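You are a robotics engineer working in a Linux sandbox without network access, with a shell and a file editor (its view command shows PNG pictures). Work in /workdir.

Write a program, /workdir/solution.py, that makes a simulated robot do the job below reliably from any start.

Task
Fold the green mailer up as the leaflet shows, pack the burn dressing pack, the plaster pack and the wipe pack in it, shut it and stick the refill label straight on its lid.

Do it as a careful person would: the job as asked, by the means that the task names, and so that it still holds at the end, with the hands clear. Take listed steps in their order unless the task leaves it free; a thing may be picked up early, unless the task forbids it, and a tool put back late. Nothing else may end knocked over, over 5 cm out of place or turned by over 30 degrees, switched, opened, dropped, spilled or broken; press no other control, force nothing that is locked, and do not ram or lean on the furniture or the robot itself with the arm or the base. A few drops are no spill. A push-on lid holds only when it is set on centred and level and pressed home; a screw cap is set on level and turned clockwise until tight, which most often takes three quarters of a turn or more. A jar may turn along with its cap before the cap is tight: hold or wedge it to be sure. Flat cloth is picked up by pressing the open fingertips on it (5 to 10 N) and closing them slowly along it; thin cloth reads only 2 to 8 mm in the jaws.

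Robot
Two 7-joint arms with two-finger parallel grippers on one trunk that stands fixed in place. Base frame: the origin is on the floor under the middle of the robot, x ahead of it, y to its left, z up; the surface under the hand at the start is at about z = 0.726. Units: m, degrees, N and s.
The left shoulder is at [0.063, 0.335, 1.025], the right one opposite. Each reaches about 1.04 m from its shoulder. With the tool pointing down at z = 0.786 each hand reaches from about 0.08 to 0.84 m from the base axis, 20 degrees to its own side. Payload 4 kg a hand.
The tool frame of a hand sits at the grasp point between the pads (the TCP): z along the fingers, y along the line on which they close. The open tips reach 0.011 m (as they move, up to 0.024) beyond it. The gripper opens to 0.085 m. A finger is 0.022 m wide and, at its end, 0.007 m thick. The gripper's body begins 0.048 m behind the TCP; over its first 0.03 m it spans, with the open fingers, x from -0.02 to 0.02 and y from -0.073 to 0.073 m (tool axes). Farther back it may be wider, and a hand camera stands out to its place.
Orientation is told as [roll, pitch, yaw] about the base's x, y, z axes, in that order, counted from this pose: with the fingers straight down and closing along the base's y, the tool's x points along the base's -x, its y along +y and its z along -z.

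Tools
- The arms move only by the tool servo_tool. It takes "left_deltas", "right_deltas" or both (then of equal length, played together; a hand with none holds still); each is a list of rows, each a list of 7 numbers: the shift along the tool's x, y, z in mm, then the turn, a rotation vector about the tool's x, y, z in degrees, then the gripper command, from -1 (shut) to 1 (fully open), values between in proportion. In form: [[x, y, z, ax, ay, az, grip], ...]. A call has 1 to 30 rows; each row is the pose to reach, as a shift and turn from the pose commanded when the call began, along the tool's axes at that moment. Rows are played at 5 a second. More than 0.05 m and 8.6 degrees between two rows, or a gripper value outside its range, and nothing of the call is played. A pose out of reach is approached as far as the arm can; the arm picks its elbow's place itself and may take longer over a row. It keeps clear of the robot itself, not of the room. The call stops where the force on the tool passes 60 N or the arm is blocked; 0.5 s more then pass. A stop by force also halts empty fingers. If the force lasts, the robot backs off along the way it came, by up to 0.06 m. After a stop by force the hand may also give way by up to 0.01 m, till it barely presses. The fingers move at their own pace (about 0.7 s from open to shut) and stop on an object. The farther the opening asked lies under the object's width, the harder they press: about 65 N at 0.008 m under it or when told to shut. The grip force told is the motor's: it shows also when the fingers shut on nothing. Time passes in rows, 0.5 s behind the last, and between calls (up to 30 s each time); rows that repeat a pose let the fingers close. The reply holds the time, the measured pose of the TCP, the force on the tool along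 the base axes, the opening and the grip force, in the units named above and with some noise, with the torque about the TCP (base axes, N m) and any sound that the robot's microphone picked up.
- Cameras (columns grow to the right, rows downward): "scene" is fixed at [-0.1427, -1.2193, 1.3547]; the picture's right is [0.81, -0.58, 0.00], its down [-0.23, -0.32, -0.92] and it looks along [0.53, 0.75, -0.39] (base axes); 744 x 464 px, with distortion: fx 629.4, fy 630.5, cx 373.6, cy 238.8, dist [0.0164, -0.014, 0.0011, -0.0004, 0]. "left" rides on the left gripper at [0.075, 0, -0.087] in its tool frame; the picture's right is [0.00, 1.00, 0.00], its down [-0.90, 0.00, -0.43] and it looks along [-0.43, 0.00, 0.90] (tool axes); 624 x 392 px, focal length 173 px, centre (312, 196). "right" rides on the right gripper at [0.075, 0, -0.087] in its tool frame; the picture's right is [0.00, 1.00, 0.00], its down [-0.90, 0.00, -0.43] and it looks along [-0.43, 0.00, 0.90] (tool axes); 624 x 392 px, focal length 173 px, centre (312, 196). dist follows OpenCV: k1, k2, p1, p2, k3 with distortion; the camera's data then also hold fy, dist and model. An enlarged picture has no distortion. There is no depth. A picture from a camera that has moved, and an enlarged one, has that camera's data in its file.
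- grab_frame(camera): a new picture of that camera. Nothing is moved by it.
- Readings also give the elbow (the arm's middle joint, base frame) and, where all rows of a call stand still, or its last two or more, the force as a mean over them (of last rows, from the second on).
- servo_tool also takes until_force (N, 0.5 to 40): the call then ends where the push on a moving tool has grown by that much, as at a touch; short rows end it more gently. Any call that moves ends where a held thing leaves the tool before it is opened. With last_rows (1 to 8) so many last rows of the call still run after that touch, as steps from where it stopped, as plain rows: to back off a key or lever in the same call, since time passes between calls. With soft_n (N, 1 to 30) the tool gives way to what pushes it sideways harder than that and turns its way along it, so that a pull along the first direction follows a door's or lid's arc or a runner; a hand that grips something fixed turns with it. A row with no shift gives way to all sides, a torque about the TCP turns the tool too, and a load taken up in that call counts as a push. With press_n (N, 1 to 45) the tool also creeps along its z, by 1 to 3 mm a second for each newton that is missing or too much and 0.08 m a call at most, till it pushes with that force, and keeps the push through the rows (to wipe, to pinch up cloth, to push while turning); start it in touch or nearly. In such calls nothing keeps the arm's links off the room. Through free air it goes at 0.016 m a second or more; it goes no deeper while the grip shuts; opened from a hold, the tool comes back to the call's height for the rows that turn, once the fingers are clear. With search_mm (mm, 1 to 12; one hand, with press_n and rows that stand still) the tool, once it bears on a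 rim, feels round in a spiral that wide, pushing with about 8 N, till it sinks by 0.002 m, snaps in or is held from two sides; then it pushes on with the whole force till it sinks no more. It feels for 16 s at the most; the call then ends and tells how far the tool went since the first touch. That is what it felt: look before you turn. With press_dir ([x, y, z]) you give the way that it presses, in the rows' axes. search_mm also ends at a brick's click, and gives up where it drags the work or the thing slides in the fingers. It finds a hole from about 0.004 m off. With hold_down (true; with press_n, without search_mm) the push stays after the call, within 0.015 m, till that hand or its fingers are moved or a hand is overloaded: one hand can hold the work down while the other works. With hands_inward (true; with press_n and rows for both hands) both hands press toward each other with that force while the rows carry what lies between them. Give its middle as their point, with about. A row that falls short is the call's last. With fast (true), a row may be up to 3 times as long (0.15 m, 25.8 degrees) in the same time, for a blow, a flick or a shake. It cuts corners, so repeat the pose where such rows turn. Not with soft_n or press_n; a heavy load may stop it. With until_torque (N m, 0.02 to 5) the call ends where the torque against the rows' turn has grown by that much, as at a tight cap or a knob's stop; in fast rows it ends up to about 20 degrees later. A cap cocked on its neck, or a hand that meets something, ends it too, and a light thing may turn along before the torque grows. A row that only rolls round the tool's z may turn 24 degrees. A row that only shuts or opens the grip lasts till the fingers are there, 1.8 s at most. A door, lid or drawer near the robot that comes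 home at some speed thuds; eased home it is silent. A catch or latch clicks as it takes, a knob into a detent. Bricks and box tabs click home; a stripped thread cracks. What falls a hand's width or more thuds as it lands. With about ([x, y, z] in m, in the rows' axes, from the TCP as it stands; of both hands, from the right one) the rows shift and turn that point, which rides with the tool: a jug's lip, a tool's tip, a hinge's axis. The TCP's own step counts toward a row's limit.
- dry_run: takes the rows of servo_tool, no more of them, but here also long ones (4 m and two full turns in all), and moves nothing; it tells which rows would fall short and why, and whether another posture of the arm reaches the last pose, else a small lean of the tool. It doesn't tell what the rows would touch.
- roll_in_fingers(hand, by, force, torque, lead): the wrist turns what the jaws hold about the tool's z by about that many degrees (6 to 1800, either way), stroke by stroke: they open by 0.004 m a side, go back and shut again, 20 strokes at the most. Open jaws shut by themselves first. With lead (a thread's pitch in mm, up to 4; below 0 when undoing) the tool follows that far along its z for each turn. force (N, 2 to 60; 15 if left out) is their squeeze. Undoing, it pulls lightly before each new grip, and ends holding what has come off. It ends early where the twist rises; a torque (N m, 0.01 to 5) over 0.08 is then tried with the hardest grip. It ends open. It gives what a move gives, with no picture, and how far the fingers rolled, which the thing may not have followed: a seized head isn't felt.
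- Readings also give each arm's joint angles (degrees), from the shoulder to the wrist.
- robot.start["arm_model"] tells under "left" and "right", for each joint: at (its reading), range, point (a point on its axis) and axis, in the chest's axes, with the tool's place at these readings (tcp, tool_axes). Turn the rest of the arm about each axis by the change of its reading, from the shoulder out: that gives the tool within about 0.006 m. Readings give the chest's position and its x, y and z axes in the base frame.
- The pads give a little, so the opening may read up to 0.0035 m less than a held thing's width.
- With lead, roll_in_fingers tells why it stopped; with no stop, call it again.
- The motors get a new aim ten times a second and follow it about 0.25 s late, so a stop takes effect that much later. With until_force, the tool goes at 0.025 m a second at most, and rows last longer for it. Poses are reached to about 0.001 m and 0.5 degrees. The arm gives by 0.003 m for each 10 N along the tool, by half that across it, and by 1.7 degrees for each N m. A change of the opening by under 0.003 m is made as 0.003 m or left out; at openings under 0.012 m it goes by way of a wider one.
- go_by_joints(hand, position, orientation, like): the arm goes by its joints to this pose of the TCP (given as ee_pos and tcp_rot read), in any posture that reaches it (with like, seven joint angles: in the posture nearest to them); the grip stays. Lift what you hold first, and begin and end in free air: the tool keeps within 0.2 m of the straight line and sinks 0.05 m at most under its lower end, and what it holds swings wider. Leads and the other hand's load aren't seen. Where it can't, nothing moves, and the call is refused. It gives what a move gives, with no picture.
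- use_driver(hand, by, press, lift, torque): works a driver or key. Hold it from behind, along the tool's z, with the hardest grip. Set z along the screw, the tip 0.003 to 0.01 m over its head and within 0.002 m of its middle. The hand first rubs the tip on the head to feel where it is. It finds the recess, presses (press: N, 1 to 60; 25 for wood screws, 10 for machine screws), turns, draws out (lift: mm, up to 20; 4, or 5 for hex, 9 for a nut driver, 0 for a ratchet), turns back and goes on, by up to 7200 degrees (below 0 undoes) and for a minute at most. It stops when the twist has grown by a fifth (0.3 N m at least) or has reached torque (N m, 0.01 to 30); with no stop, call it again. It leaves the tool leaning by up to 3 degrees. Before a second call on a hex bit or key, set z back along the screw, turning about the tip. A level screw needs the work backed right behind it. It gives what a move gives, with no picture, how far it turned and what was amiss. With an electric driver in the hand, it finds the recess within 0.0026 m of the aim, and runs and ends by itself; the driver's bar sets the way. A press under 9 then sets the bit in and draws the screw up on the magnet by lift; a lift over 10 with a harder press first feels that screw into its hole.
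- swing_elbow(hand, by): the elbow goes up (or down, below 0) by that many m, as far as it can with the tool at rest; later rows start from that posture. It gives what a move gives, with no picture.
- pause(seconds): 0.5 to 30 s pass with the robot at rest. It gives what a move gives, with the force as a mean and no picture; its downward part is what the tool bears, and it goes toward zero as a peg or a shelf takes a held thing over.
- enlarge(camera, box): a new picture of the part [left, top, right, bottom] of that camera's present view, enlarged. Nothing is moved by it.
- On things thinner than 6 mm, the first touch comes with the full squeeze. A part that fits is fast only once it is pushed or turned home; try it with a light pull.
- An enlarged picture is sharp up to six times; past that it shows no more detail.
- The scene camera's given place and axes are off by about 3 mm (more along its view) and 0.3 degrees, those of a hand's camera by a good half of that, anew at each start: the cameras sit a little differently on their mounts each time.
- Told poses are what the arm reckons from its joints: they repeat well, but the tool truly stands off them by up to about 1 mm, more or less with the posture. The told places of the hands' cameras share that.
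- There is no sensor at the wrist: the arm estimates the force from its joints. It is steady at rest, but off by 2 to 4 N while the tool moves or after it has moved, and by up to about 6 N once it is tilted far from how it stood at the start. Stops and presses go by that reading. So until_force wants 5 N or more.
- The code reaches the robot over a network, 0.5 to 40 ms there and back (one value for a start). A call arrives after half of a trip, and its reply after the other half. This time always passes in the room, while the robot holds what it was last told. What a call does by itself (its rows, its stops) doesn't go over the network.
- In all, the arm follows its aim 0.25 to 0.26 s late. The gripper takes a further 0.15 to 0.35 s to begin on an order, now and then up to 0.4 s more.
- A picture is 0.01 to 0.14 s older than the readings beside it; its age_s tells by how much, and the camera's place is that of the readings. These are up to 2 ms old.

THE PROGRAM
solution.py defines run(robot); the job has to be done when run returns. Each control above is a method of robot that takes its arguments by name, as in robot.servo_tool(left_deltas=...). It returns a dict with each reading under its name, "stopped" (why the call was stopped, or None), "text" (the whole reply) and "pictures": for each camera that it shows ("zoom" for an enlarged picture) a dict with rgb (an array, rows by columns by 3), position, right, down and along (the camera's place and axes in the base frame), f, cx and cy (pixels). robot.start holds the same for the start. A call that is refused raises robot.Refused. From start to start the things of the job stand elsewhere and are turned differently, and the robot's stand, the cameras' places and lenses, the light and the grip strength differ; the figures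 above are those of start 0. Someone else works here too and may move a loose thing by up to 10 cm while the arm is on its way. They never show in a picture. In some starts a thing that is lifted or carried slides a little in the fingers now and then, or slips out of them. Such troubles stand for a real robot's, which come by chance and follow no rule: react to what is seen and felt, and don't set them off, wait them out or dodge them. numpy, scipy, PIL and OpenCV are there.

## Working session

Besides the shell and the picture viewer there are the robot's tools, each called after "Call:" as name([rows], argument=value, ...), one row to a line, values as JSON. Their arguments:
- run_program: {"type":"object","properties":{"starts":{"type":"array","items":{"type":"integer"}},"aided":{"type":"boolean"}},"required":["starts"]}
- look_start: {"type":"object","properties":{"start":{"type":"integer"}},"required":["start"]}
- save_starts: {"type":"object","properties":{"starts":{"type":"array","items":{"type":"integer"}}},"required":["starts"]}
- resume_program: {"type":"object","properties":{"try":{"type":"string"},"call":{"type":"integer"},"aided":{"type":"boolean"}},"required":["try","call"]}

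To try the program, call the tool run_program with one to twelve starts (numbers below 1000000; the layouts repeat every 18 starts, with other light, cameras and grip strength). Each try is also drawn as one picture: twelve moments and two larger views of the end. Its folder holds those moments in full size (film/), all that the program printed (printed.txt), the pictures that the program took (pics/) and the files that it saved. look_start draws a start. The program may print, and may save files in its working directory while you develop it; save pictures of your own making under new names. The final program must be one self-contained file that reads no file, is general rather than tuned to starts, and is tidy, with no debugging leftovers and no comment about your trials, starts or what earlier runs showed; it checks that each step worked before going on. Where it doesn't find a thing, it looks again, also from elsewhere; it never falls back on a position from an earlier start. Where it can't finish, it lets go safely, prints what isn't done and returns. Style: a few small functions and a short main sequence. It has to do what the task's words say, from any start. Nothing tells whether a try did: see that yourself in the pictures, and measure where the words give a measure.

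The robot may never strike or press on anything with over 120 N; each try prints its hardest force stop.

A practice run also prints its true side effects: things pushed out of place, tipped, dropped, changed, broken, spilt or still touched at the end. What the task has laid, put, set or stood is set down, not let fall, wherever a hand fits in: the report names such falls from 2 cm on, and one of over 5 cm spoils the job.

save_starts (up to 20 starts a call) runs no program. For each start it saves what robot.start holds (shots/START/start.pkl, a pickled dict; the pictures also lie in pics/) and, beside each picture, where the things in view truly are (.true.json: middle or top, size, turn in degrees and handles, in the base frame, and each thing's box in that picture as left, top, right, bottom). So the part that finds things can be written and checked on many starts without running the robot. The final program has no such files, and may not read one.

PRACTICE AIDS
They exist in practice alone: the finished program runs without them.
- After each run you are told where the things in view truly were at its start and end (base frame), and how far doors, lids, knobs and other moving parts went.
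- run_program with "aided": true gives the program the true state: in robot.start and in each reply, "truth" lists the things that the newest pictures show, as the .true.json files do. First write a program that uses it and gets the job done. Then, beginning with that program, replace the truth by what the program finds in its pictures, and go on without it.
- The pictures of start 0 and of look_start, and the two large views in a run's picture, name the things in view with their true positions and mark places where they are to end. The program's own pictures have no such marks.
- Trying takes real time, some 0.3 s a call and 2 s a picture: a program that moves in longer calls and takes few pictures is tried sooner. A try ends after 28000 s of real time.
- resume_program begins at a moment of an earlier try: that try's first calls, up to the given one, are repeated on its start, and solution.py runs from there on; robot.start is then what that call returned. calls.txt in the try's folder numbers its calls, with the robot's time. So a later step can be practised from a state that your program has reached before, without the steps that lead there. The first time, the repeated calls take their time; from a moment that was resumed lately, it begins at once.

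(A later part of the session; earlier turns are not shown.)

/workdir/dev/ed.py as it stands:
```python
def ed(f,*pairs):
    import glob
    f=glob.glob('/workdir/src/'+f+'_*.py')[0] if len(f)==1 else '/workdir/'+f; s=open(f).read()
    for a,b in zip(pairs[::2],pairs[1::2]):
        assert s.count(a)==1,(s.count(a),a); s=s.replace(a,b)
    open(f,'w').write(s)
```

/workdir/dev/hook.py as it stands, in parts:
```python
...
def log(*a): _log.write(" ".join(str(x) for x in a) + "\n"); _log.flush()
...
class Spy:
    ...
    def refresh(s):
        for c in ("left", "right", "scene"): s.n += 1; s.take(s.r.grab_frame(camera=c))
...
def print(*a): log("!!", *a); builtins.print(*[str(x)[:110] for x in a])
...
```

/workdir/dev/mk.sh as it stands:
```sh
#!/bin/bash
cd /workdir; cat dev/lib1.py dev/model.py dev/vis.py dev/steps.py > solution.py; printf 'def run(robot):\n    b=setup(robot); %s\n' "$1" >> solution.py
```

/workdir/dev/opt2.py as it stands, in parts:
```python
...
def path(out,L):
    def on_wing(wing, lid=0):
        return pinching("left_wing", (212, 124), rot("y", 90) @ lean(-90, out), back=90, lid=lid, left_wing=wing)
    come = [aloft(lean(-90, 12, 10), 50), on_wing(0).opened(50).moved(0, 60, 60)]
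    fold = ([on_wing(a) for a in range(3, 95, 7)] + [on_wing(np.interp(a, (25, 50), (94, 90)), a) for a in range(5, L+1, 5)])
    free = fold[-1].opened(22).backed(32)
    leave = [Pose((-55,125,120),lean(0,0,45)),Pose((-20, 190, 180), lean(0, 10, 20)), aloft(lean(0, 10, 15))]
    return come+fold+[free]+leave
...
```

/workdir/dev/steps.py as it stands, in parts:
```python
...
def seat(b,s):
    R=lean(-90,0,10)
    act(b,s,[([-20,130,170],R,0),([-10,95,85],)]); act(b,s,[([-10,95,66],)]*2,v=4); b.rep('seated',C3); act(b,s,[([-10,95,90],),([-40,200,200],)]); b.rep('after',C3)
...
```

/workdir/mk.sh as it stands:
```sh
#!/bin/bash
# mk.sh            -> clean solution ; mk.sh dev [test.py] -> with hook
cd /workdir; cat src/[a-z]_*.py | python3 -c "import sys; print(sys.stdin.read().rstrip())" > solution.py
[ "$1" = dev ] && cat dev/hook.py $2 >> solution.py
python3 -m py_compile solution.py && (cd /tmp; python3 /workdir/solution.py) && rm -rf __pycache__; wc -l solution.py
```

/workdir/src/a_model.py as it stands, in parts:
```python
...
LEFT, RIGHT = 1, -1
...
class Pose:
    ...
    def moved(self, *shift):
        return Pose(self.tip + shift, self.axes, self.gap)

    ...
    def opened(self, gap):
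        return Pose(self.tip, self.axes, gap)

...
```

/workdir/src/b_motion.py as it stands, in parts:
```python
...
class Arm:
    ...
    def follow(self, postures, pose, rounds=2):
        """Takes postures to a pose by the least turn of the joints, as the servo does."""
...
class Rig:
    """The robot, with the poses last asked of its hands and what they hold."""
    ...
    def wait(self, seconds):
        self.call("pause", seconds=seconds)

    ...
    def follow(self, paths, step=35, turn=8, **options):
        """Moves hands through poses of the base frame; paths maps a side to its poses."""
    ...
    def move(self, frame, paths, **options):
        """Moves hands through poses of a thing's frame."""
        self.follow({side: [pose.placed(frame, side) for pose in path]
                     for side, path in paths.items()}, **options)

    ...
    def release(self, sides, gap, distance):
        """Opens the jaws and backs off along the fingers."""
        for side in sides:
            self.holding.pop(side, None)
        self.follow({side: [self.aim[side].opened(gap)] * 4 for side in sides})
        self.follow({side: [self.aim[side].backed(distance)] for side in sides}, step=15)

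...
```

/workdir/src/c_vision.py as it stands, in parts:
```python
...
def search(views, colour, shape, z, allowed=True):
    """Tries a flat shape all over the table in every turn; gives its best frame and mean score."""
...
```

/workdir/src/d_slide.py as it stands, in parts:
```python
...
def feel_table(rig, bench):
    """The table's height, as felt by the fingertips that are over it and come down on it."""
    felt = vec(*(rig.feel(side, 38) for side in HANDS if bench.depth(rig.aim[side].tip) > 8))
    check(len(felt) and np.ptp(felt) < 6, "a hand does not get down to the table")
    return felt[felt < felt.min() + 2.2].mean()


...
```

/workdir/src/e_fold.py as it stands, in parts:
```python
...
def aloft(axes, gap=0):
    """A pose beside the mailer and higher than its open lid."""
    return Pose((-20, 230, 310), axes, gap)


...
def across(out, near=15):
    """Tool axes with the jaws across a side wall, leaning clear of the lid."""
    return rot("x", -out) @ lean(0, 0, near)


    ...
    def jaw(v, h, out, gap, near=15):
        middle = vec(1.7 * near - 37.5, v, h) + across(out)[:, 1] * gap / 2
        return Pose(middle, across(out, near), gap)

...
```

Call:
resume_program(try="086_start113", call=121, aided=true)

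```text
start 113: the program ran to its end; ended at 334 s after 9 calls; force stops 0; side effects: refill front is still touched; refill right side is still touched; refill right roll is still touched; refill right inner is still touched; picture: runs/089_start113/film.png
truly, at the start (base frame, m): green mailer middle [0.598, 0.013, 0.727], turned -53.0 degrees; burn dressing pack middle [0.643, -0.429, 0.737], turned 110.0 degrees; green mailer inside top [0.601, 0.015, 0.728], turned -53.0 degrees; plaster pack middle [0.721, -0.401, 0.737], turned 108.0 degrees; wipe pack middle [0.563, -0.458, 0.737], turned 112.0 degrees; refill label middle [0.471, 0.314, 0.8], turned -77.0 degrees; green mailer left outer wall middle [0.518, 0.119, 0.727], turned to 0.0 degrees (shut 90.0, open 0.0); green mailer left wall top middle [0.496, 0.15, 0.727], turned to 0.0 degrees (shut 90.0, open 0.0); green mailer left inner wall middle [0.473, 0.179, 0.727], turned to 0.0 degrees (shut 90.0, open 0.0); green mailer left back ear middle [0.6, 0.168, 0.727], turned to 0.0 degrees (shut 90.0, open 0.0); green mailer left front ear middle [0.449, 0.054, 0.727], turned to -0.0 degrees (shut 90.0, open 0.0); label feeder middle [0.507, 0.322, 0.763], turned -77.0 degrees; refill tray middle [0.643, -0.429, 0.732], turned 110.0 degrees; green mailer back wall middle [0.675, 0.07, 0.727], turned to -0.0 degrees (shut 90.0, open 0.0); green mailer left lid wing middle [0.683, 0.217, 0.727], turned to 0.0 degrees (shut 90.0, open 0.0); green mailer front wall middle [0.521, -0.045, 0.727], turned to 0.0 degrees (shut 90.0, open 0.0)
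truly, at the end (base frame, m): green mailer middle [0.606, 0.001, 0.727], turned -90.0 degrees; burn dressing pack middle [0.643, -0.429, 0.737], turned 110.0 degrees; green mailer inside top [0.61, 0.001, 0.728], turned -90.0 degrees; plaster pack middle [0.721, -0.401, 0.737], turned 108.0 degrees; wipe pack middle [0.563, -0.458, 0.737], turned 112.0 degrees; refill label middle [0.471, 0.314, 0.8], turned -77.0 degrees; green mailer right outer wall middle [0.606, -0.097, 0.761], turned to 90.0 degrees (shut 90.0, open 0.0); green mailer right inner wall middle [0.606, -0.091, 0.764], turned to 109.9 degrees (shut 90.0, open 0.0); green mailer right front ear middle [0.572, -0.094, 0.76], turned to 89.6 degrees (shut 90.0, open 0.0); green mailer right wall top middle [0.606, -0.094, 0.797], turned to 70.2 degrees (shut 90.0, open 0.0); green mailer right back ear middle [0.642, -0.094, 0.762], turned to 89.6 degrees (shut 90.0, open 0.0); green mailer front wall middle [0.544, 0.001, 0.761], turned to 89.3 degrees (shut 90.0, open 0.0); green mailer left front ear middle [0.544, 0.124, 0.76], turned to -0.3 degrees (shut 90.0, open 0.0); green mailer left outer wall middle [0.606, 0.134, 0.727], turned to 0.1 degrees (shut 90.0, open 0.0); green mailer back wall middle [0.67, 0.001, 0.762], turned to 85.8 degrees (shut 90.0, open 0.0); green mailer right lid wing middle [0.676, -0.112, 0.856], turned to 0.0 degrees (shut 90.0, open 0.0)
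truly, parts that move: green mailer left outer wall turns from 90 (shut) to 0 (open) degrees: 0 at the start, 0 to 2.3 on the way, 0.1 at the end; green mailer left wall top turns from 90 (shut) to 0 (open) degrees: 0 at the start, 0 to 5.1 on the way, 1.1 at the end; green mailer left inner wall turns from 90 (shut) to 0 (open) degrees: 0 at the start, 0 to 4.5 on the way, 1.2 at the end; green mailer left back ear turns from 90 (shut) to 0 (open) degrees: 0 at the start, -13.2 to 0.1 on the way, -12.3 at the end; green mailer left front ear turns from 90 (shut) to 0 (open) degrees: -0 at the start, -10.2 to -0 on the way, -0.3 at the end; green mailer back wall turns from 90 (shut) to 0 (open) degrees: -0 at the start, -0 to 147.7 on the way, 85.8 at the end; green mailer left lid wing turns from 90 (shut) to 0 (open) degrees: 0 at the start, 0 to 1.3 on the way, 1.2 at the end; green mailer front wall turns from 90 (shut) to 0 (open) degrees: 0 at the start, 0 to 139.8 on the way, 89.3 at the end
```

```bash
cd /workdir && cut -c1-200 runs/089_start113/log.txt
```

```text
4 run/test:1485 t325 box[604,1,-1,0] B=86 F=90 rbe=90 rfe=90 riw=66 row=89 rwt=97
off [ 1.8 -0.7 11.2]
5 run/test:1489 t327 R[-1,-86,10]F[-5,-2,15]g35.9/2 box[606,2,0,0] F=89 rbe=92 rfe=93 riw=64 row=90
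6 run/test:1489 t329 R[-1,-89,12]F[-6,-6,19]g40.8/13 box[606,3,0,0] rbe=93 rfe=94 riw=67 rwt=95
7 run/test:1489 t331 R[-1,-98,12]F[-5,-1,13]g14.8/7 box[606,1,0,0] rbe=90 rfe=90 riw=108 rwt=72
8 run/test:1489 t332 R[-1,-98,12]F[-5,-1,14]g14.8/7 box[606,1,0,0] riw=106 rwt=74
9 run/test:1489 t334 R[-1,-96,12]F[-1,2,9]g9.6/19 box[606,1,0,0] riw=110 rwt=70
```

```bash
cd /workdir && python3 - <<'E'
import glob,re,collections
C=collections.Counter()
for f in sorted(glob.glob('runs/07[6-9]*/log.txt')+glob.glob('runs/08[0-7]*/log.txt')):
    t=open(f).read()
    for m in re.finditer(r'== roll the (\w+) wall.*?(?=\n==)',t,re.S):
        L=[l for l in m[0].split('\n') if 'f/roll_side' in l]
        ln=[int(re.search(r'roll_side:(\d+)',l)[1]) for l in L]
        back=sum(b<a for a,b in zip(ln,ln[1:])); C[m[1],back]+=1
        if back:
            print(f,m[1]); print('\n'.join(l[:125] for l,n in zip(L,ln) if n>sorted(set(ln))[1] and n<max(ln)))
print(C)
E
```

```text
runs/076_start41/log.txt right
122 f/roll_side:954 t331 R[3,-90,18]F[-2,3,-1]g19.2/19 box[601,-2,-1,2] low=2 rfe=90 riw=95 row=89 rwt=76
123 f/roll_side:955 t336 R[3,-90,16]F[-1,5,-2]g18.5/17 box[601,-3,-1,1] low=1 riw=98 rwt=74
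124 f/roll_side:954 t341 R[2,-93,17]F[-1,1,0]g12.5/11 box[602,-1,-1,2] B=85 F=90 low=2 riw=108 row=90 rwt=69
125 f/roll_side:955 t346 R[3,-93,15]F[-1,2,0]g11.2/8 box[601,-2,-1,1] low=1 riw=109
126 f/roll_side:954 t351 R[2,-94,16]F[-1,4,-1]g9.6/13 box[602,0,-1,1] F=89 riw=111
127 f/roll_side:955 t355 R[2,-94,15]F[-1,2,-4]g9.1/13 box[602,-1,-1,1] B=86 F=90 riw=100 rwt=80 >> heard: click, click
128 f/roll_side:958 t361 R[4,-98,17]F[-2,1,-3]g23.7/0 box[601,2,-1,1] B=88 riw=90 rwt=89
runs/076_start41/log.txt left
191 f/roll_side:954 t506 L[0,92,17]F[0,-4,1]g17.2/19 box[567,-96,0,1] liw=100 lwt=73
192 f/roll_side:955 t511 L[1,91,15]F[0,-4,-3]g16.4/17 box[566,-95,0,1] liw=102 low=90 lwt=72
193 f/roll_side:954 t516 L[0,95,15]F[1,-2,-1]g9.1/14 box[567,-98,0,1] liw=110 lwt=70
194 f/roll_side:955 t521 L[0,95,14]F[2,-3,-4]g9.1/14 box[567,-97,0,1] liw=101 lwt=80
195 f/roll_side:954 t526 L[0,95,16]F[1,-1,-3]g9.6/2 box[567,-98,0,1] liw=100 >> heard: click, click
196 f/roll_side:955 t528 L[1,95,11]F[0,0,1]g9.6/2 box[567,-99,0,0]  >> stopped in row 7 (left hand): the held thing left the 
197 f/roll_side:955 t532 L[0,95,17]F[1,-1,0]g9.6/3 box[568,-97,0,2] liw=91 lwt=89
198 f/roll_side:958 t538 L[1,97,18]F[1,0,-1]g23.7/0 box[567,-99,0,0] 
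runs/077_start69/log.txt right
122 f/roll_side:983 t334 R[2,-95,16]F[1,6,-2]g9.1/16 box[603,-2,0,1] low=1 rfe=90 riw=111 row=90 rwt=69
123 f/roll_side:984 t339 R[1,-94,15]F[0,7,-2]g9.7/17 box[604,-2,0,1] F=89 riw=103 rwt=77
124 f/roll_side:983 t344 R[2,-97,18]F[2,3,0]g13.1/0 box[604,0,0,1] B=85 F=90 riw=107 rwt=73 >> stopped in row 21 (right hand)
125 f/roll_side:983 t345 R[4,-95,18]F[3,5,2]g9.1/1 box[603,-1,-1,0] riw=104 rwt=76
126 f/roll_side:984 t350 R[3,-98,18]F[1,3,0]g18.4/0 box[603,1,0,0] B=88 riw=92 rwt=87 >> heard: click, click
127 f/roll_side:987 t355 R[2,-96,17]F[1,2,1]g24.3/0 box[603,0,0,0] 
runs/080_start71/log.txt left
189 f/roll_side:983 t502 L[2,95,17]F[-1,-5,0]g9.1/64 box[546,-119,1,0] lbe=90 lfe=90 liw=111 lwt=69
190 f/roll_side:984 t506 L[3,96,17]F[-1,-5,0]g9.1/64 box[545,-119,1,0] liw=110 lwt=70
191 f/roll_side:983 t511 L[3,95,17]F[0,-2,-1]g9.6/5 box[545,-119,1,0] liw=99 lwt=81 >> heard: click, click stopped in row 21 
192 f/roll_side:983 t512 L[3,95,17]F[0,-2,-1]g9.6/6 box[545,-119,1,0] 
193 f/roll_side:984 t517 L[2,95,15]F[1,-2,-6]g9.6/7 box[545,-118,1,1] liw=95 lwt=85
194 f/roll_side:987 t522 L[2,95,17]F[0,-1,-2]g23.9/0 box[545,-119,1,0] liw=91 lwt=89
runs/080_start77/log.txt right
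122 f/roll_side:983 t340 R[4,-95,17]F[2,1,-1]g9.2/12 box[606,0,-1,0] B=85 rfe=90 riw=108 rwt=72 >> stopped in row 23 (right h
123 f/roll_side:983 t341 R[4,-95,17]F[2,1,0]g9.2/36 box[606,0,-1,0] 
124 f/roll_side:984 t346 R[4,-95,17]F[3,0,1]g9.2/36 box[605,0,-1,0] riw=107 rwt=73
125 f/roll_side:983 t350 R[2,-95,16]F[2,-1,-3]g9.2/7 box[606,0,0,1] low=1 riw=111 rwt=69
126 f/roll_side:984 t355 R[3,-94,15]F[2,-2,-4]g9.7/7 box[606,-1,-1,1] B=88 riw=97 rwt=83 >> heard: click, click
127 f/roll_side:987 t361 R[4,-94,18]F[1,1,-2]g24.0/0 box[606,0,-1,0] riw=91 rwt=88
runs/080_start79/log.txt right
122 f/roll_side:983 t327 R[4,-95,16]F[1,2,2]g9.2/45 box[607,-1,-1,1] low=1 riw=103 rwt=77
123 f/roll_side:984 t332 R[4,-95,16]F[1,2,2]g9.2/45 box[607,-1,-1,1] 
124 f/roll_side:983 t336 R[4,-95,16]F[1,0,-2]g9.2/23 box[607,-1,-1,1] riw=113 rwt=67
125 f/roll_side:984 t341 R[4,-95,16]F[0,1,-2]g9.2/24 box[607,-1,-1,1] 
126 f/roll_side:983 t346 R[3,-95,16]F[1,2,-3]g9.2/24 box[607,-1,-1,1] riw=119 rwt=61
127 f/roll_side:984 t350 R[3,-95,16]F[2,2,-2]g9.2/24 box[607,-1,-1,1] riw=118 rwt=62
128 f/roll_side:987 t356 R[3,-95,17]F[0,1,0]g24.4/0 box[607,-1,-1,0] riw=102 row=89 rwt=71
runs/080_start79/log.txt right
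154 f/roll_side:983 t435 R[0,-95,15]F[0,-2,-2]g9.2/21 box[612,0,0,0] low=1 rbe=90 riw=118 row=90
155 f/roll_side:984 t440 R[0,-95,15]F[0,-1,-3]g9.2/21 box[612,0,0,0] riw=117
156 f/roll_side:983 t445 R[3,-95,15]F[2,0,-1]g9.2/25 box[611,0,-1,0] riw=119 rwt=60
157 f/roll_side:984 t449 R[3,-95,14]F[2,-1,-2]g9.2/25 box[611,0,-1,0] riw=118 rwt=61
158 f/roll_side:983 t454 R[2,-95,15]F[2,-1,-2]g9.2/9 box[611,0,-1,0] rwt=62
159 f/roll_side:984 t459 R[3,-95,14]F[1,-2,-3]g9.2/9 box[611,0,-1,1] riw=107 rwt=73
160 f/roll_side:987 t465 R[2,-94,16]F[1,1,1]g23.7/0 box[611,0,-1,0] B=88 low=0 riw=96 rwt=84 >> heard: click, click
runs/080_start79/log.txt left
223 f/roll_side:983 t613 L[0,95,17]F[0,-2,4]g9.2/22 box[605,-34,0,0] lbe=90 lfe=90 liw=116 lwt=64
224 f/roll_side:984 t618 L[1,95,17]F[0,-3,3]g9.2/21 box[604,-34,0,0] liw=114 lwt=66
225 f/roll_side:983 t623 L[3,95,15]F[1,0,-3]g9.2/28 box[604,-33,1,0] liw=108 lwt=72 rwt=83
226 f/roll_side:984 t627 L[4,95,15]F[2,-1,-2]g9.2/28 box[604,-33,1,0] 
227 f/roll_side:983 t632 L[3,95,15]F[3,0,-1]g9.2/18 box[604,-33,1,0] liw=111 lwt=69
228 f/roll_side:984 t637 L[3,95,15]F[2,-1,-4]g9.2/18 box[604,-33,1,0] liw=110 lwt=70
229 f/roll_side:987 t642 L[3,95,16]F[1,0,-1]g24.4/0 box[604,-33,1,0] liw=90 lwt=89 >> heard: click, click
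runs/080_start80/log.txt left
189 f/roll_side:983 t485 L[3,95,17]F[0,-1,1]g10.5/5 box[606,-22,1,0] lbe=90 lfe=90 liw=110 lwt=69 >> stopped in row 23 (left 
190 f/roll_side:983 t486 L[3,96,17]F[1,0,1]g9.4/26 box[606,-22,1,0] liw=109 lwt=71
191 f/roll_side:984 t490 L[3,96,17]F[0,0,2]g9.4/26 box[606,-22,1,0] liw=108 lwt=72
192 f/roll_side:983 t496 L[2,95,17]F[-1,1,1]g9.7/1 box[606,-22,1,0] liw=101 lwt=80 >> heard: click, click stopped in row 21 (
193 f/roll_side:983 t497 L[2,95,17]F[-1,1,1]g9.7/1 box[606,-22,1,0] 
194 f/roll_side:984 t502 L[2,95,17]F[0,0,0]g9.7/1 box[606,-21,1,0] liw=90 lwt=91
195 f/roll_side:987 t507 L[2,95,17]F[-1,-1,2]g24.6/0 box[606,-22,1,0] lwt=90
runs/080_start82/log.txt left
186 f/roll_side:983 t490 L[2,99,13]F[0,0,0]g15.9/1 box[534,-130,1,0] liw=102 lwt=78 >> stopped in row 16 (left hand): the hel
187 f/roll_side:983 t493 L[1,95,17]F[1,-2,2]g9.2/40 box[534,-129,1,0] liw=110 lwt=70
188 f/roll_side:984 t498 L[1,95,16]F[3,0,2]g9.2/39 box[534,-129,1,0] liw=109 lwt=71
189 f/roll_side:983 t503 L[2,96,17]F[2,0,2]g9.2/9 box[534,-130,1,0] liw=103 lwt=78
190 f/roll_side:984 t508 L[1,95,16]F[2,-2,1]g9.2/9 box[534,-129,1,1] liw=100 lwt=80 >> heard: click, click
191 f/roll_side:987 t513 L[2,96,17]F[4,0,1]g24.1/0 box[534,-130,1,0] liw=92 lwt=88
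runs/087_start124/log.txt right
124 f/roll_side:1002 t328 R[0,-96,15]F[-3,1,-4]g9.5/16 box[607,-18,0,1] F=89 low=1 rfe=90 riw=104 rwt=76
125 f/roll_side:1003 t333 R[1,-96,15]F[-2,1,-5]g9.1/16 box[607,-18,0,1] riw=103 rwt=77
126 f/roll_side:1002 t338 R[2,-98,17]F[0,-1,-1]g18.9/0 box[606,-17,0,0] B=88 F=90 riw=99 rwt=80 >> heard: click, click stoppe
127 f/roll_side:1002 t339 R[1,-96,16]F[0,0,-1]g9.5/2 box[607,-18,0,0] rwt=81
128 f/roll_side:1003 t343 R[3,-95,15]F[0,1,-6]g9.5/2 box[606,-20,-1,1] riw=92 rwt=88
129 f/roll_side:1006 t351 R[2,-97,9]F[-7,-4,19]g24.5/0 box[607,-16,0,0] low=0 riw=89 rwt=91
130 f/roll_side:1006 t354 R[1,-98,17]F[0,-1,-2]g24.5/0 box[607,-17,0,0] 
Counter({('right', 0): 41, ('left', 0): 39, ('right', 2): 3, ('right', 1): 3, ('left', 1): 3, ('left', 2): 2})
```

```bash
cd /workdir && python3 - <<'E'
import sys; sys.path.insert(0,'dev')
from ed import ed
ed('e','''        *[(100, 35, 32, 64)] * 3, (100, 35, 14, 52), (100, 25, 13, 42), (100, 20, 11, 33))]
    squeeze = [jaw(*row, 23) for row in (
        (100, 13, 0, 36), (103, 13, -7, 36), *[(103, 15, -7, 12)] * 10)]
''','''        *[(100, 35, 32, 64)] * 3)]
    squeeze = [jaw(*row) for row in (
        (100, 35, 14, 52), (100, 25, 13, 42), (100, 20, 11, 33), (100, 13, 0, 36, 23),
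        (103, 13, -7, 36, 23), *[(103, 15, -7, 12, 23)] * 10)]
''',
'''    leave = [seat[0].opened(24).moved(0, 0, 85), aloft(across(0))]
''','''    centre = [seat[0].opened(gap).moved(0, 0, rise)
              for gap, rise in ((56, 0), (56, 33), (12, 33), (24, 33)) for _ in range(5)]
    leave = [seat[0].opened(24).moved(0, 0, 85), aloft(across(0))]
''',
'''    rig.move(box, {side: [pose.opened(24) for pose in seat * 2]}, step=3)
''','''    rig.move(box, {side: centre}, step=12)
    rig.move(box, {side: [pose.opened(24) for pose in seat * 2]}, step=3)
''')
E
cat > dev/x6.py <<'E'

def test(robot):
    rig = Rig(robot); robot.refresh(); rig.wait(0.5)
    p = rig.aim[RIGHT]
    for gap, rise in ((56, 0), (56, 33), (12, 33), (24, 33)):
        rig.follow({RIGHT: [p.opened(gap).moved(0, 0, rise)] * 5}, step=12)
    for gap in (24, 24):
        rig.follow({RIGHT: [p.opened(gap)] * 2 + [p.opened(gap).moved(0, 0, -22)] * 4}, step=3); robot.refresh(); rig.wait(0.5)
        rig.follow({RIGHT: [p.opened(gap)]}, step=3)
E
./mk.sh dev dev/x6.py
```

```text
1492 solution.py
```

Call:
resume_program(try="086_start113", call=129, aided=true)

```text
start 113: the program ran to its end; ended at 378 s after 20 calls; force stops 0; side effects: refill front is still touched; refill right side is still touched; picture: runs/090_start113/film.png
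truly, at the start (base frame, m): green mailer middle [0.598, 0.013, 0.727], turned -53.0 degrees; burn dressing pack middle [0.643, -0.429, 0.737], turned 110.0 degrees; green mailer inside top [0.601, 0.015, 0.728], turned -53.0 degrees; plaster pack middle [0.721, -0.401, 0.737], turned 108.0 degrees; wipe pack middle [0.563, -0.458, 0.737], turned 112.0 degrees; refill label middle [0.471, 0.314, 0.8], turned -77.0 degrees; green mailer left outer wall middle [0.518, 0.119, 0.727], turned to 0.0 degrees (shut 90.0, open 0.0); green mailer left wall top middle [0.496, 0.15, 0.727], turned to 0.0 degrees (shut 90.0, open 0.0); green mailer left inner wall middle [0.473, 0.179, 0.727], turned to 0.0 degrees (shut 90.0, open 0.0); green mailer left back ear middle [0.6, 0.168, 0.727], turned to 0.0 degrees (shut 90.0, open 0.0); green mailer left front ear middle [0.449, 0.054, 0.727], turned to -0.0 degrees (shut 90.0, open 0.0); label feeder middle [0.507, 0.322, 0.763], turned -77.0 degrees; refill tray middle [0.643, -0.429, 0.732], turned 110.0 degrees; green mailer back wall middle [0.675, 0.07, 0.727], turned to -0.0 degrees (shut 90.0, open 0.0); green mailer left lid wing middle [0.683, 0.217, 0.727], turned to 0.0 degrees (shut 90.0, open 0.0); green mailer front wall middle [0.521, -0.045, 0.727], turned to 0.0 degrees (shut 90.0, open 0.0)
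truly, at the end (base frame, m): green mailer middle [0.605, -0.01, 0.73], turned -91.0 degrees; burn dressing pack middle [0.643, -0.429, 0.737], turned 110.0 degrees; green mailer inside top [0.609, -0.01, 0.732], turned -91.0 degrees; plaster pack middle [0.721, -0.401, 0.737], turned 108.0 degrees; wipe pack middle [0.563, -0.458, 0.737], turned 112.0 degrees; refill label middle [0.471, 0.314, 0.8], turned -77.0 degrees; green mailer right inner wall middle [0.603, -0.1, 0.767], turned to 93.7 degrees (shut 90.0, open 0.0); green mailer right outer wall middle [0.603, -0.107, 0.766], turned to 90.3 degrees (shut 90.0, open 0.0); green mailer right front ear middle [0.569, -0.103, 0.765], turned to 90.3 degrees (shut 90.0, open 0.0); green mailer right wall top middle [0.603, -0.103, 0.801], turned to 85.7 degrees (shut 90.0, open 0.0); green mailer right back ear middle [0.638, -0.105, 0.766], turned to 90.0 degrees (shut 90.0, open 0.0); green mailer front wall middle [0.543, -0.008, 0.764], turned to 89.2 degrees (shut 90.0, open 0.0); green mailer left front ear middle [0.546, 0.114, 0.762], turned to -0.3 degrees (shut 90.0, open 0.0); green mailer back wall middle [0.668, -0.01, 0.765], turned to 88.1 degrees (shut 90.0, open 0.0); green mailer left outer wall middle [0.608, 0.123, 0.729], turned to 0.6 degrees (shut 90.0, open 0.0); green mailer right lid wing middle [0.668, -0.122, 0.861], turned to 0.0 degrees (shut 90.0, open 0.0)
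truly, parts that move: green mailer left outer wall turns from 90 (shut) to 0 (open) degrees: 0 at the start, 0 to 0.7 on the way, 0.6 at the end; green mailer left wall top turns from 90 (shut) to 0 (open) degrees: 0 at the start, 0 to 0 on the way, 0 at the end; green mailer left inner wall turns from 90 (shut) to 0 (open) degrees: 0 at the start, 0 to 0 on the way, 0 at the end; green mailer left back ear turns from 90 (shut) to 0 (open) degrees: 0 at the start, 0 to 0 on the way, 0 at the end; green mailer left front ear turns from 90 (shut) to 0 (open) degrees: -0 at the start, -0.3 to -0 on the way, -0.3 at the end; green mailer back wall turns from 90 (shut) to 0 (open) degrees: -0 at the start, -0 to 88.1 on the way, 88.1 at the end; green mailer left lid wing turns from 90 (shut) to 0 (open) degrees: 0 at the start, 0 to 0 on the way, 0 at the end; green mailer front wall turns from 90 (shut) to 0 (open) degrees: 0 at the start, 0 to 89.2 on the way, 89.2 at the end
```

```bash
cd /workdir && cut -c1-200 runs/090_start113/log.txt
```

```text
4 run/test:1486 t357 box[606,-11,-1,1] B=88 F=88 rbe=90 rfe=90 riw=99 row=90 rwt=82
5 run/test:1489 t358 R[1,-88,17]F[0,1,1]g55.9/0 box[605,-9,-1,0] F=89 low=1 riw=98 rwt=81
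6 run/test:1489 t360 R[1,-88,50]F[1,2,1]g55.9/0 box[605,-9,-1,0] 
7 run/test:1489 t362 R[1,-94,50]F[1,-2,1]g12.5/2 box[606,-6,-1,0] 
8 run/test:1489 t364 R[1,-89,50]F[0,0,1]g24.4/0 box[605,-8,-1,0] 
9 run/test:1491 t369 R[1,-90,7]F[-7,-4,24]g25.2/2 box[605,-8,-1,0] riw=94 rwt=86
13 run/test:1491 t370 box[605,-8,-1,0] 
14 run/test:1492 t372 R[0,-88,14]F[1,-3,-2]g24.7/1 box[605,-10,-1,1] 
15 run/test:1491 t375 R[1,-90,7]F[-8,-6,25]g25.2/2 box[605,-7,-1,0] 
19 run/test:1491 t376 box[606,-7,-1,0] 
20 run/test:1492 t378 R[0,-88,15]F[1,-3,-2]g24.7/0 box[605,-10,-1,1] 
```

```bash
cd /workdir && sed -i 's/^    p = rig.aim\[RIGHT\]$/    p = rig.aim[RIGHT]; rig.release([LEFT], 12, 0)/; s/(12, 33)/(10, 33)/' dev/x6.py && ./mk.sh dev dev/x6.py
```

```text
1492 solution.py
```

Call:
resume_program(try="086_start113", call=129, aided=true)

```text
start 113: the program ran to its end; ended at 381 s after 22 calls; force stops 0; side effects: none; picture: runs/091_start113/film.png
truly, at the start (base frame, m): green mailer middle [0.598, 0.013, 0.727], turned -53.0 degrees; burn dressing pack middle [0.643, -0.429, 0.737], turned 110.0 degrees; green mailer inside top [0.601, 0.015, 0.728], turned -53.0 degrees; plaster pack middle [0.721, -0.401, 0.737], turned 108.0 degrees; wipe pack middle [0.563, -0.458, 0.737], turned 112.0 degrees; refill label middle [0.471, 0.314, 0.8], turned -77.0 degrees; green mailer left outer wall middle [0.518, 0.119, 0.727], turned to 0.0 degrees (shut 90.0, open 0.0); green mailer left wall top middle [0.496, 0.15, 0.727], turned to 0.0 degrees (shut 90.0, open 0.0); green mailer left inner wall middle [0.473, 0.179, 0.727], turned to 0.0 degrees (shut 90.0, open 0.0); green mailer left back ear middle [0.6, 0.168, 0.727], turned to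 0.0 degrees (shut 90.0, open 0.0); green mailer left front ear middle [0.449, 0.054, 0.727], turned to -0.0 degrees (shut 90.0, open 0.0); label feeder middle [0.507, 0.322, 0.763], turned -77.0 degrees; refill tray middle [0.643, -0.429, 0.732], turned 110.0 degrees; green mailer back wall middle [0.675, 0.07, 0.727], turned to -0.0 degrees (shut 90.0, open 0.0); green mailer left lid wing middle [0.683, 0.217, 0.727], turned to 0.0 degrees (shut 90.0, open 0.0); green mailer front wall middle [0.521, -0.045, 0.727], turned to 0.0 degrees (shut 90.0, open 0.0)
truly, at the end (base frame, m): green mailer middle [0.608, -0.001, 0.727], turned -92.0 degrees; burn dressing pack middle [0.643, -0.429, 0.737], turned 110.0 degrees; green mailer inside top [0.612, -0.001, 0.728], turned -92.0 degrees; plaster pack middle [0.721, -0.401, 0.737], turned 108.0 degrees; wipe pack middle [0.563, -0.458, 0.737], turned 112.0 degrees; refill label middle [0.471, 0.314, 0.8], turned -77.0 degrees; green mailer right inner wall middle [0.606, -0.093, 0.762], turned to 90.3 degrees (shut 90.0, open 0.0); green mailer right outer wall middle [0.605, -0.1, 0.761], turned to 89.6 degrees (shut 90.0, open 0.0); green mailer right front ear middle [0.571, -0.095, 0.761], turned to 89.5 degrees (shut 90.0, open 0.0); green mailer right wall top middle [0.605, -0.097, 0.796], turned to 89.1 degrees (shut 90.0, open 0.0); green mailer front wall middle [0.546, 0.0, 0.761], turned to 88.5 degrees (shut 90.0, open 0.0); green mailer left front ear middle [0.549, 0.123, 0.76], turned to -0.3 degrees (shut 90.0, open 0.0); green mailer right lid wing middle [0.67, -0.116, 0.856], turned to 0.0 degrees (shut 90.0, open 0.0); green mailer back wall middle [0.671, -0.003, 0.761], turned to 88.2 degrees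 (shut 90.0, open 0.0); green mailer left outer wall middle [0.612, 0.132, 0.727], turned to 0.0 degrees (shut 90.0, open 0.0); green mailer lid middle [0.673, -0.003, 0.856], turned to 0.6 degrees (shut 90.0, open 0.0)
truly, parts that move: green mailer left outer wall turns from 90 (shut) to 0 (open) degrees: 0 at the start, 0 to 1.7 on the way, 0 at the end; green mailer left wall top turns from 90 (shut) to 0 (open) degrees: 0 at the start, 0 to 0 on the way, 0 at the end; green mailer left inner wall turns from 90 (shut) to 0 (open) degrees: 0 at the start, 0 to 0 on the way, 0 at the end; green mailer left back ear turns from 90 (shut) to 0 (open) degrees: 0 at the start, 0 to 0 on the way, 0 at the end; green mailer left front ear turns from 90 (shut) to 0 (open) degrees: -0 at the start, -0.3 to -0 on the way, -0.3 at the end; green mailer back wall turns from 90 (shut) to 0 (open) degrees: -0 at the start, -0 to 88.2 on the way, 88.2 at the end; green mailer left lid wing turns from 90 (shut) to 0 (open) degrees: 0 at the start, 0 to 0 on the way, 0 at the end; green mailer front wall turns from 90 (shut) to 0 (open) degrees: 0 at the start, 0 to 88.5 on the way, 88.5 at the end
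```

```bash
cd /workdir && cut -c1-200 runs/091_start113/log.txt
```

```text
4 run/test:1486 t357 box[606,-11,-1,1] B=88 F=88 rbe=90 rfe=90 riw=99 row=90 rwt=82
5 test/release:401 t359 L[-67,44,41]F[1,2,1]g12.0/0 box[609,-12,-2,2] low=2
6 test/release:402 t359 L[-67,44,41]F[1,2,1]g12.0/0 box[609,-12,-2,2] 
7 run/test:1489 t361 R[-2,-87,17]F[0,0,1]g55.9/0 box[609,-10,-2,0] low=0 riw=98 rwt=81
8 run/test:1489 t363 R[-2,-87,50]F[0,1,0]g55.9/0 box[609,-10,-2,0] 
9 run/test:1489 t364 R[-1,-96,50]F[1,1,0]g10.4/1 box[609,-1,-2,0] rwt=82
10 run/test:1489 t366 R[-2,-96,50]F[0,2,1]g23.9/0 box[608,-1,-1,0] rwt=81
11 run/test:1491 t371 R[-1,-94,7]F[-6,0,23]g23.9/0 box[608,-1,-1,0] riw=92 rwt=89
15 run/test:1491 t372 box[608,-1,-1,0] 
16 run/test:1492 t374 R[0,-96,18]F[0,2,1]g23.9/0 box[608,-1,-2,0] riw=91 rwt=88
17 run/test:1491 t378 R[0,-94,7]F[-6,1,22]g23.9/0 box[608,-1,-2,0] rwt=89
21 run/test:1491 t379 box[608,-1,-2,0] 
22 run/test:1492 t381 R[-1,-96,17]F[2,2,2]g23.9/0 box[608,-1,-2,0] riw=90
```

```bash
cd /workdir && python3 - <<'E'
import sys; sys.path.insert(0,'dev')
from ed import ed
ed('e','(12, 33), (24, 33))','(10, 33), (24, 33))',
'''    rig.move(box, {side: centre}, step=12)
''','''    rig.release([-side], 12, 0)
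    rig.move(box, {side: centre}, step=12)
''')
E
./mk.sh dev && python3 dev/fake.py 0 14
```

```text
1484 solution.py
0 [(501, -125), (536, -125), (541, -120), (520, -212), (630, -44), (555, -44)] 492.0 roll_side-1/r:-11,q4,w380,l[1020]
14 [(489, 182), (524, 182), (576, 80), (600, 0), (630, 24), (555, 8)] 768.0 
```

Call:
run_program(starts=[126,144,130,132,133,134,135,140,141,163], aided=true)

```text
start 126: the program ran to its end; ended at 967 s after 433 calls; force stops 0; side effects: none; picture: runs/092_start126/film.png
truly, at the start (base frame, m): green mailer middle [0.608, -0.09, 0.727], turned -118.0 degrees; burn dressing pack middle [0.599, -0.557, 0.737], turned 122.0 degrees; green mailer inside top [0.611, -0.092, 0.728], turned -118.0 degrees; plaster pack middle [0.67, -0.513, 0.737], turned 120.0 degrees; wipe pack middle [0.527, -0.602, 0.737], turned 124.0 degrees; refill label middle [0.562, 0.205, 0.8], turned -102.0 degrees; green mailer front wall middle [0.523, -0.045, 0.727], turned to 0.0 degrees (shut 90.0, open 0.0); green mailer right front ear middle [0.467, -0.154, 0.727], turned to -0.0 degrees (shut 90.0, open 0.0); refill tray middle [0.599, -0.557, 0.732], turned 122.0 degrees; green mailer left front ear middle [0.581, 0.063, 0.727], turned to -0.0 degrees (shut 90.0, open 0.0); green mailer right outer wall middle [0.546, -0.207, 0.727], turned to 0.0 degrees (shut 90.0, open 0.0); green mailer right wall top middle [0.528, -0.241, 0.727], turned to 0.0 degrees (shut 90.0, open 0.0); green mailer right inner wall middle [0.511, -0.274, 0.727], turned to 0.0 degrees (shut 90.0, open 0.0); label feeder middle [0.599, 0.197, 0.763], turned -102.0 degrees; green mailer left outer wall middle [0.67, 0.028, 0.727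], turned to 0.0 degrees (shut 90.0, open 0.0)
truly, at the end (base frame, m): refill label middle [0.628, -0.062, 0.795], turned -93.0 degrees; green mailer lid middle [0.631, -0.039, 0.794], turned to 91.5 degrees (shut 90.0, open 0.0); green mailer right wall top middle [0.628, -0.134, 0.796], turned to 90.1 degrees (shut 90.0, open 0.0); green mailer left wall top middle [0.634, 0.056, 0.796], turned to 89.7 degrees (shut 90.0, open 0.0); green mailer front wall middle [0.569, -0.037, 0.761], turned to 89.4 degrees (shut 90.0, open 0.0); green mailer tuck flap middle [0.572, -0.037, 0.76], turned to 88.1 degrees (shut 90.0, open 0.0); green mailer right lid wing middle [0.629, -0.127, 0.768], turned to 89.1 degrees (shut 90.0, open 0.0); green mailer right inner wall middle [0.628, -0.131, 0.762], turned to 89.3 degrees (shut 90.0, open 0.0); green mailer back wall middle [0.692, -0.041, 0.762], turned to 90.7 degrees (shut 90.0, open 0.0); green mailer right outer wall middle [0.627, -0.138, 0.762], turned to 89.6 degrees (shut 90.0, open 0.0); green mailer left lid wing middle [0.635, 0.048, 0.768], turned to 89.1 degrees (shut 90.0, open 0.0); green mailer left inner wall middle [0.634, 0.052, 0.762], turned to 89.7 degrees (shut 90.0, open 0.0); green mailer left outer wall middle [0.634, 0.059, 0.762], turned to 89.6 degrees (shut 90.0, open 0.0); label feeder middle [0.599, 0.197, 0.763], turned -102.0 degrees; mailer leaflet middle [1.016, -0.159, 0.858], turned -97.0 degrees
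truly, parts that move: green mailer front wall turns from 90 (shut) to 0 (open) degrees: 0 at the start, 0 to 138.4 on the way, 89.4 at the end; green mailer right front ear turns from 90 (shut) to 0 (open) degrees: -0 at the start, -7.2 to 172 on the way, 89.9 at the end; green mailer left front ear turns from 90 (shut) to 0 (open) degrees: -0 at the start, -7.2 to 172 on the way, 89.9 at the end; green mailer right outer wall turns from 90 (shut) to 0 (open) degrees: 0 at the start, -0.7 to 90.5 on the way, 89.6 at the end; green mailer right wall top turns from 90 (shut) to 0 (open) degrees: 0 at the start, 0 to 90.3 on the way, 90.1 at the end; green mailer right inner wall turns from 90 (shut) to 0 (open) degrees: 0 at the start, 0 to 116.9 on the way, 89.3 at the end; green mailer left outer wall turns from 90 (shut) to 0 (open) degrees: 0 at the start, -0.2 to 90.4 on the way, 89.6 at the end; green mailer left inner wall turns from 90 (shut) to 0 (open) degrees: 0 at the start, 0 to 101.6 on the way, 89.7 at the end

start 144: the program ran to its end; ended at 1033 s after 451 calls; force stops 0; side effects: none; picture: runs/092_start144/film.png
truly, at the start (base frame, m): green mailer middle [0.608, -0.09, 0.727], turned -118.0 degrees; burn dressing pack middle [0.599, -0.557, 0.737], turned 122.0 degrees; green mailer inside top [0.611, -0.092, 0.728], turned -118.0 degrees; plaster pack middle [0.67, -0.513, 0.737], turned 120.0 degrees; wipe pack middle [0.527, -0.602, 0.737], turned 124.0 degrees; refill label middle [0.562, 0.205, 0.8], turned -102.0 degrees; green mailer front wall middle [0.523, -0.045, 0.727], turned to 0.0 degrees (shut 90.0, open 0.0); green mailer right front ear middle [0.467, -0.154, 0.727], turned to -0.0 degrees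 (shut 90.0, open 0.0); green mailer left front ear middle [0.581, 0.063, 0.727], turned to -0.0 degrees (shut 90.0, open 0.0); green mailer right outer wall middle [0.546, -0.207, 0.727], turned to 0.0 degrees (shut 90.0, open 0.0); green mailer right wall top middle [0.528, -0.241, 0.727], turned to 0.0 degrees (shut 90.0, open 0.0); green mailer right inner wall middle [0.511, -0.274, 0.727], turned to 0.0 degrees (shut 90.0, open 0.0); label feeder middle [0.599, 0.197, 0.763], turned -102.0 degrees; refill tray middle [0.599, -0.557, 0.732], turned 122.0 degrees; green mailer left outer wall middle [0.67, 0.028, 0.727], turned to 0.0 degrees (shut 90.0, open 0.0); green mailer left wall top middle [0.687, 0.061, 0.727], turned to 0.0 degrees (shut 90.0, open 0.0)
truly, at the end (base frame, m): refill label middle [0.63, -0.065, 0.795], turned -91.0 degrees; green mailer lid middle [0.629, -0.044, 0.794], turned to 91.5 degrees (shut 90.0, open 0.0); green mailer right wall top middle [0.629, -0.14, 0.796], turned to 90.7 degrees (shut 90.0, open 0.0); green mailer left wall top middle [0.628, 0.051, 0.796], turned to 88.4 degrees (shut 90.0, open 0.0); green mailer front wall middle [0.567, -0.045, 0.761], turned to 89.4 degrees (shut 90.0, open 0.0); green mailer tuck flap middle [0.57, -0.045, 0.76], turned to 88.1 degrees (shut 90.0, open 0.0); green mailer right lid wing middle [0.63, -0.132, 0.768], turned to 89.1 degrees (shut 90.0, open 0.0); green mailer back wall middle [0.69, -0.044, 0.762], turned to 90.7 degrees (shut 90.0, open 0.0); green mailer right inner wall middle [0.629, -0.136, 0.762], turned to 88.7 degrees (shut 90.0, open 0.0); green mailer left lid wing middle [0.629, 0.043, 0.768], turned to 89.1 degrees (shut 90.0, open 0.0); green mailer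 right outer wall middle [0.629, -0.143, 0.762], turned to 89.6 degrees (shut 90.0, open 0.0); green mailer left inner wall middle [0.628, 0.047, 0.762], turned to 91.0 degrees (shut 90.0, open 0.0); green mailer left outer wall middle [0.628, 0.054, 0.762], turned to 89.6 degrees (shut 90.0, open 0.0); label feeder middle [0.599, 0.197, 0.763], turned -102.0 degrees; mailer leaflet middle [1.015, -0.159, 0.858], turned -97.0 degrees
truly, parts that move: green mailer front wall turns from 90 (shut) to 0 (open) degrees: 0 at the start, 0 to 142.2 on the way, 89.4 at the end; green mailer right front ear turns from 90 (shut) to 0 (open) degrees: -0 at the start, -15.9 to 172 on the way, 89.7 at the end; green mailer left front ear turns from 90 (shut) to 0 (open) degrees: -0 at the start, -15.9 to 172 on the way, 89.6 at the end; green mailer right outer wall turns from 90 (shut) to 0 (open) degrees: 0 at the start, 0 to 90.6 on the way, 89.6 at the end; green mailer right wall top turns from 90 (shut) to 0 (open) degrees: 0 at the start, 0 to 91.3 on the way, 90.7 at the end; green mailer right inner wall turns from 90 (shut) to 0 (open) degrees: 0 at the start, -0.2 to 108 on the way, 88.7 at the end; green mailer left outer wall turns from 90 (shut) to 0 (open) degrees: 0 at the start, -0.9 to 90.4 on the way, 89.6 at the end; green mailer left wall top turns from 90 (shut) to 0 (open) degrees: 0 at the start, 0 to 89.6 on the way, 88.4 at the end

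start 130: the program ran to its end; ended at 1065 s after 463 calls; force stops 0; side effects: none; picture: runs/092_start130/film.png
truly, at the start (base frame, m): green mailer middle [0.589, -0.164, 0.727], turned -32.0 degrees; burn dressing pack middle [0.578, -0.557, 0.738], turned -73.0 degrees; green mailer inside top [0.591, -0.161, 0.729], turned -32.0 degrees; plaster pack middle [0.498, -0.581, 0.738], turned -75.0 degrees; wipe pack middle [0.659, -0.531, 0.738], turned -71.0 degrees; refill label middle [0.577, 0.225, 0.801], turned -115.0 degrees; green mailer left inner wall middle [0.412, -0.054, 0.727], turned to -0.0 degrees (shut 90.0, open 0.0); green mailer left wall top middle [0.444, -0.074, 0.727], turned to -0.0 degrees (shut 90.0, open 0.0); refill tray middle [0.578, -0.557, 0.733], turned -73.0 degrees; green mailer left outer wall middle [0.476, -0.094, 0.727], turned to -0.0 degrees (shut 90.0, open 0.0); green mailer left back ear middle [0.535, -0.019, 0.727], turned to 0.0 degrees (shut 90.0, open 0.0); green mailer left front ear middle [0.435, -0.18, 0.727], turned to -0.0 degrees (shut 90.0, open 0.0); green mailer left lid wing middle [0.594, 0.057, 0.727], turned to 0.0 degrees (shut 90.0, open 0.0); green mailer right front ear middle [0.643, -0.31, 0.727], turned to -0.0 degrees (shut 90.0, open 0.0); green mailer back wall middle [0.64, -0.083, 0.727], turned to -0.0 degrees (shut 90.0, open 0.0); label feeder middle [0.61, 0.21, 0.763], turned -115.0 degrees
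truly, at the end (base frame, m): refill label middle [0.629, -0.062, 0.796], turned -90.0 degrees; green mailer lid middle [0.63, -0.043, 0.794], turned to 91.5 degrees (shut 90.0, open 0.0); green mailer right wall top middle [0.63, -0.139, 0.796], turned to 90.6 degrees (shut 90.0, open 0.0); green mailer left wall top middle [0.629, 0.052, 0.796], turned to 89.6 degrees (shut 90.0, open 0.0); green mailer front wall middle [0.568, -0.043, 0.762], turned to 89.5 degrees (shut 90.0, open 0.0); green mailer tuck flap middle [0.571, -0.043, 0.761], turned to 88.1 degrees (shut 90.0, open 0.0); green mailer right lid wing middle [0.631, -0.131, 0.768], turned to 89.1 degrees (shut 90.0, open 0.0); green mailer back wall middle [0.691, -0.043, 0.762], turned to 90.7 degrees (shut 90.0, open 0.0); green mailer right inner wall middle [0.63, -0.135, 0.762], turned to 88.8 degrees (shut 90.0, open 0.0); green mailer left lid wing middle [0.631, 0.044, 0.768], turned to 89.1 degrees (shut 90.0, open 0.0); green mailer right outer wall middle [0.63, -0.142, 0.762], turned to 89.6 degrees (shut 90.0, open 0.0); green mailer left inner wall middle [0.629, 0.048, 0.762], turned to 89.8 degrees (shut 90.0, open 0.0); green mailer left outer wall middle [0.629, 0.055, 0.762], turned to 89.6 degrees (shut 90.0, open 0.0); label feeder middle [0.61, 0.21, 0.763], turned -115.0 degrees; mailer leaflet middle [1.007, -0.176, 0.858], turned -94.0 degrees
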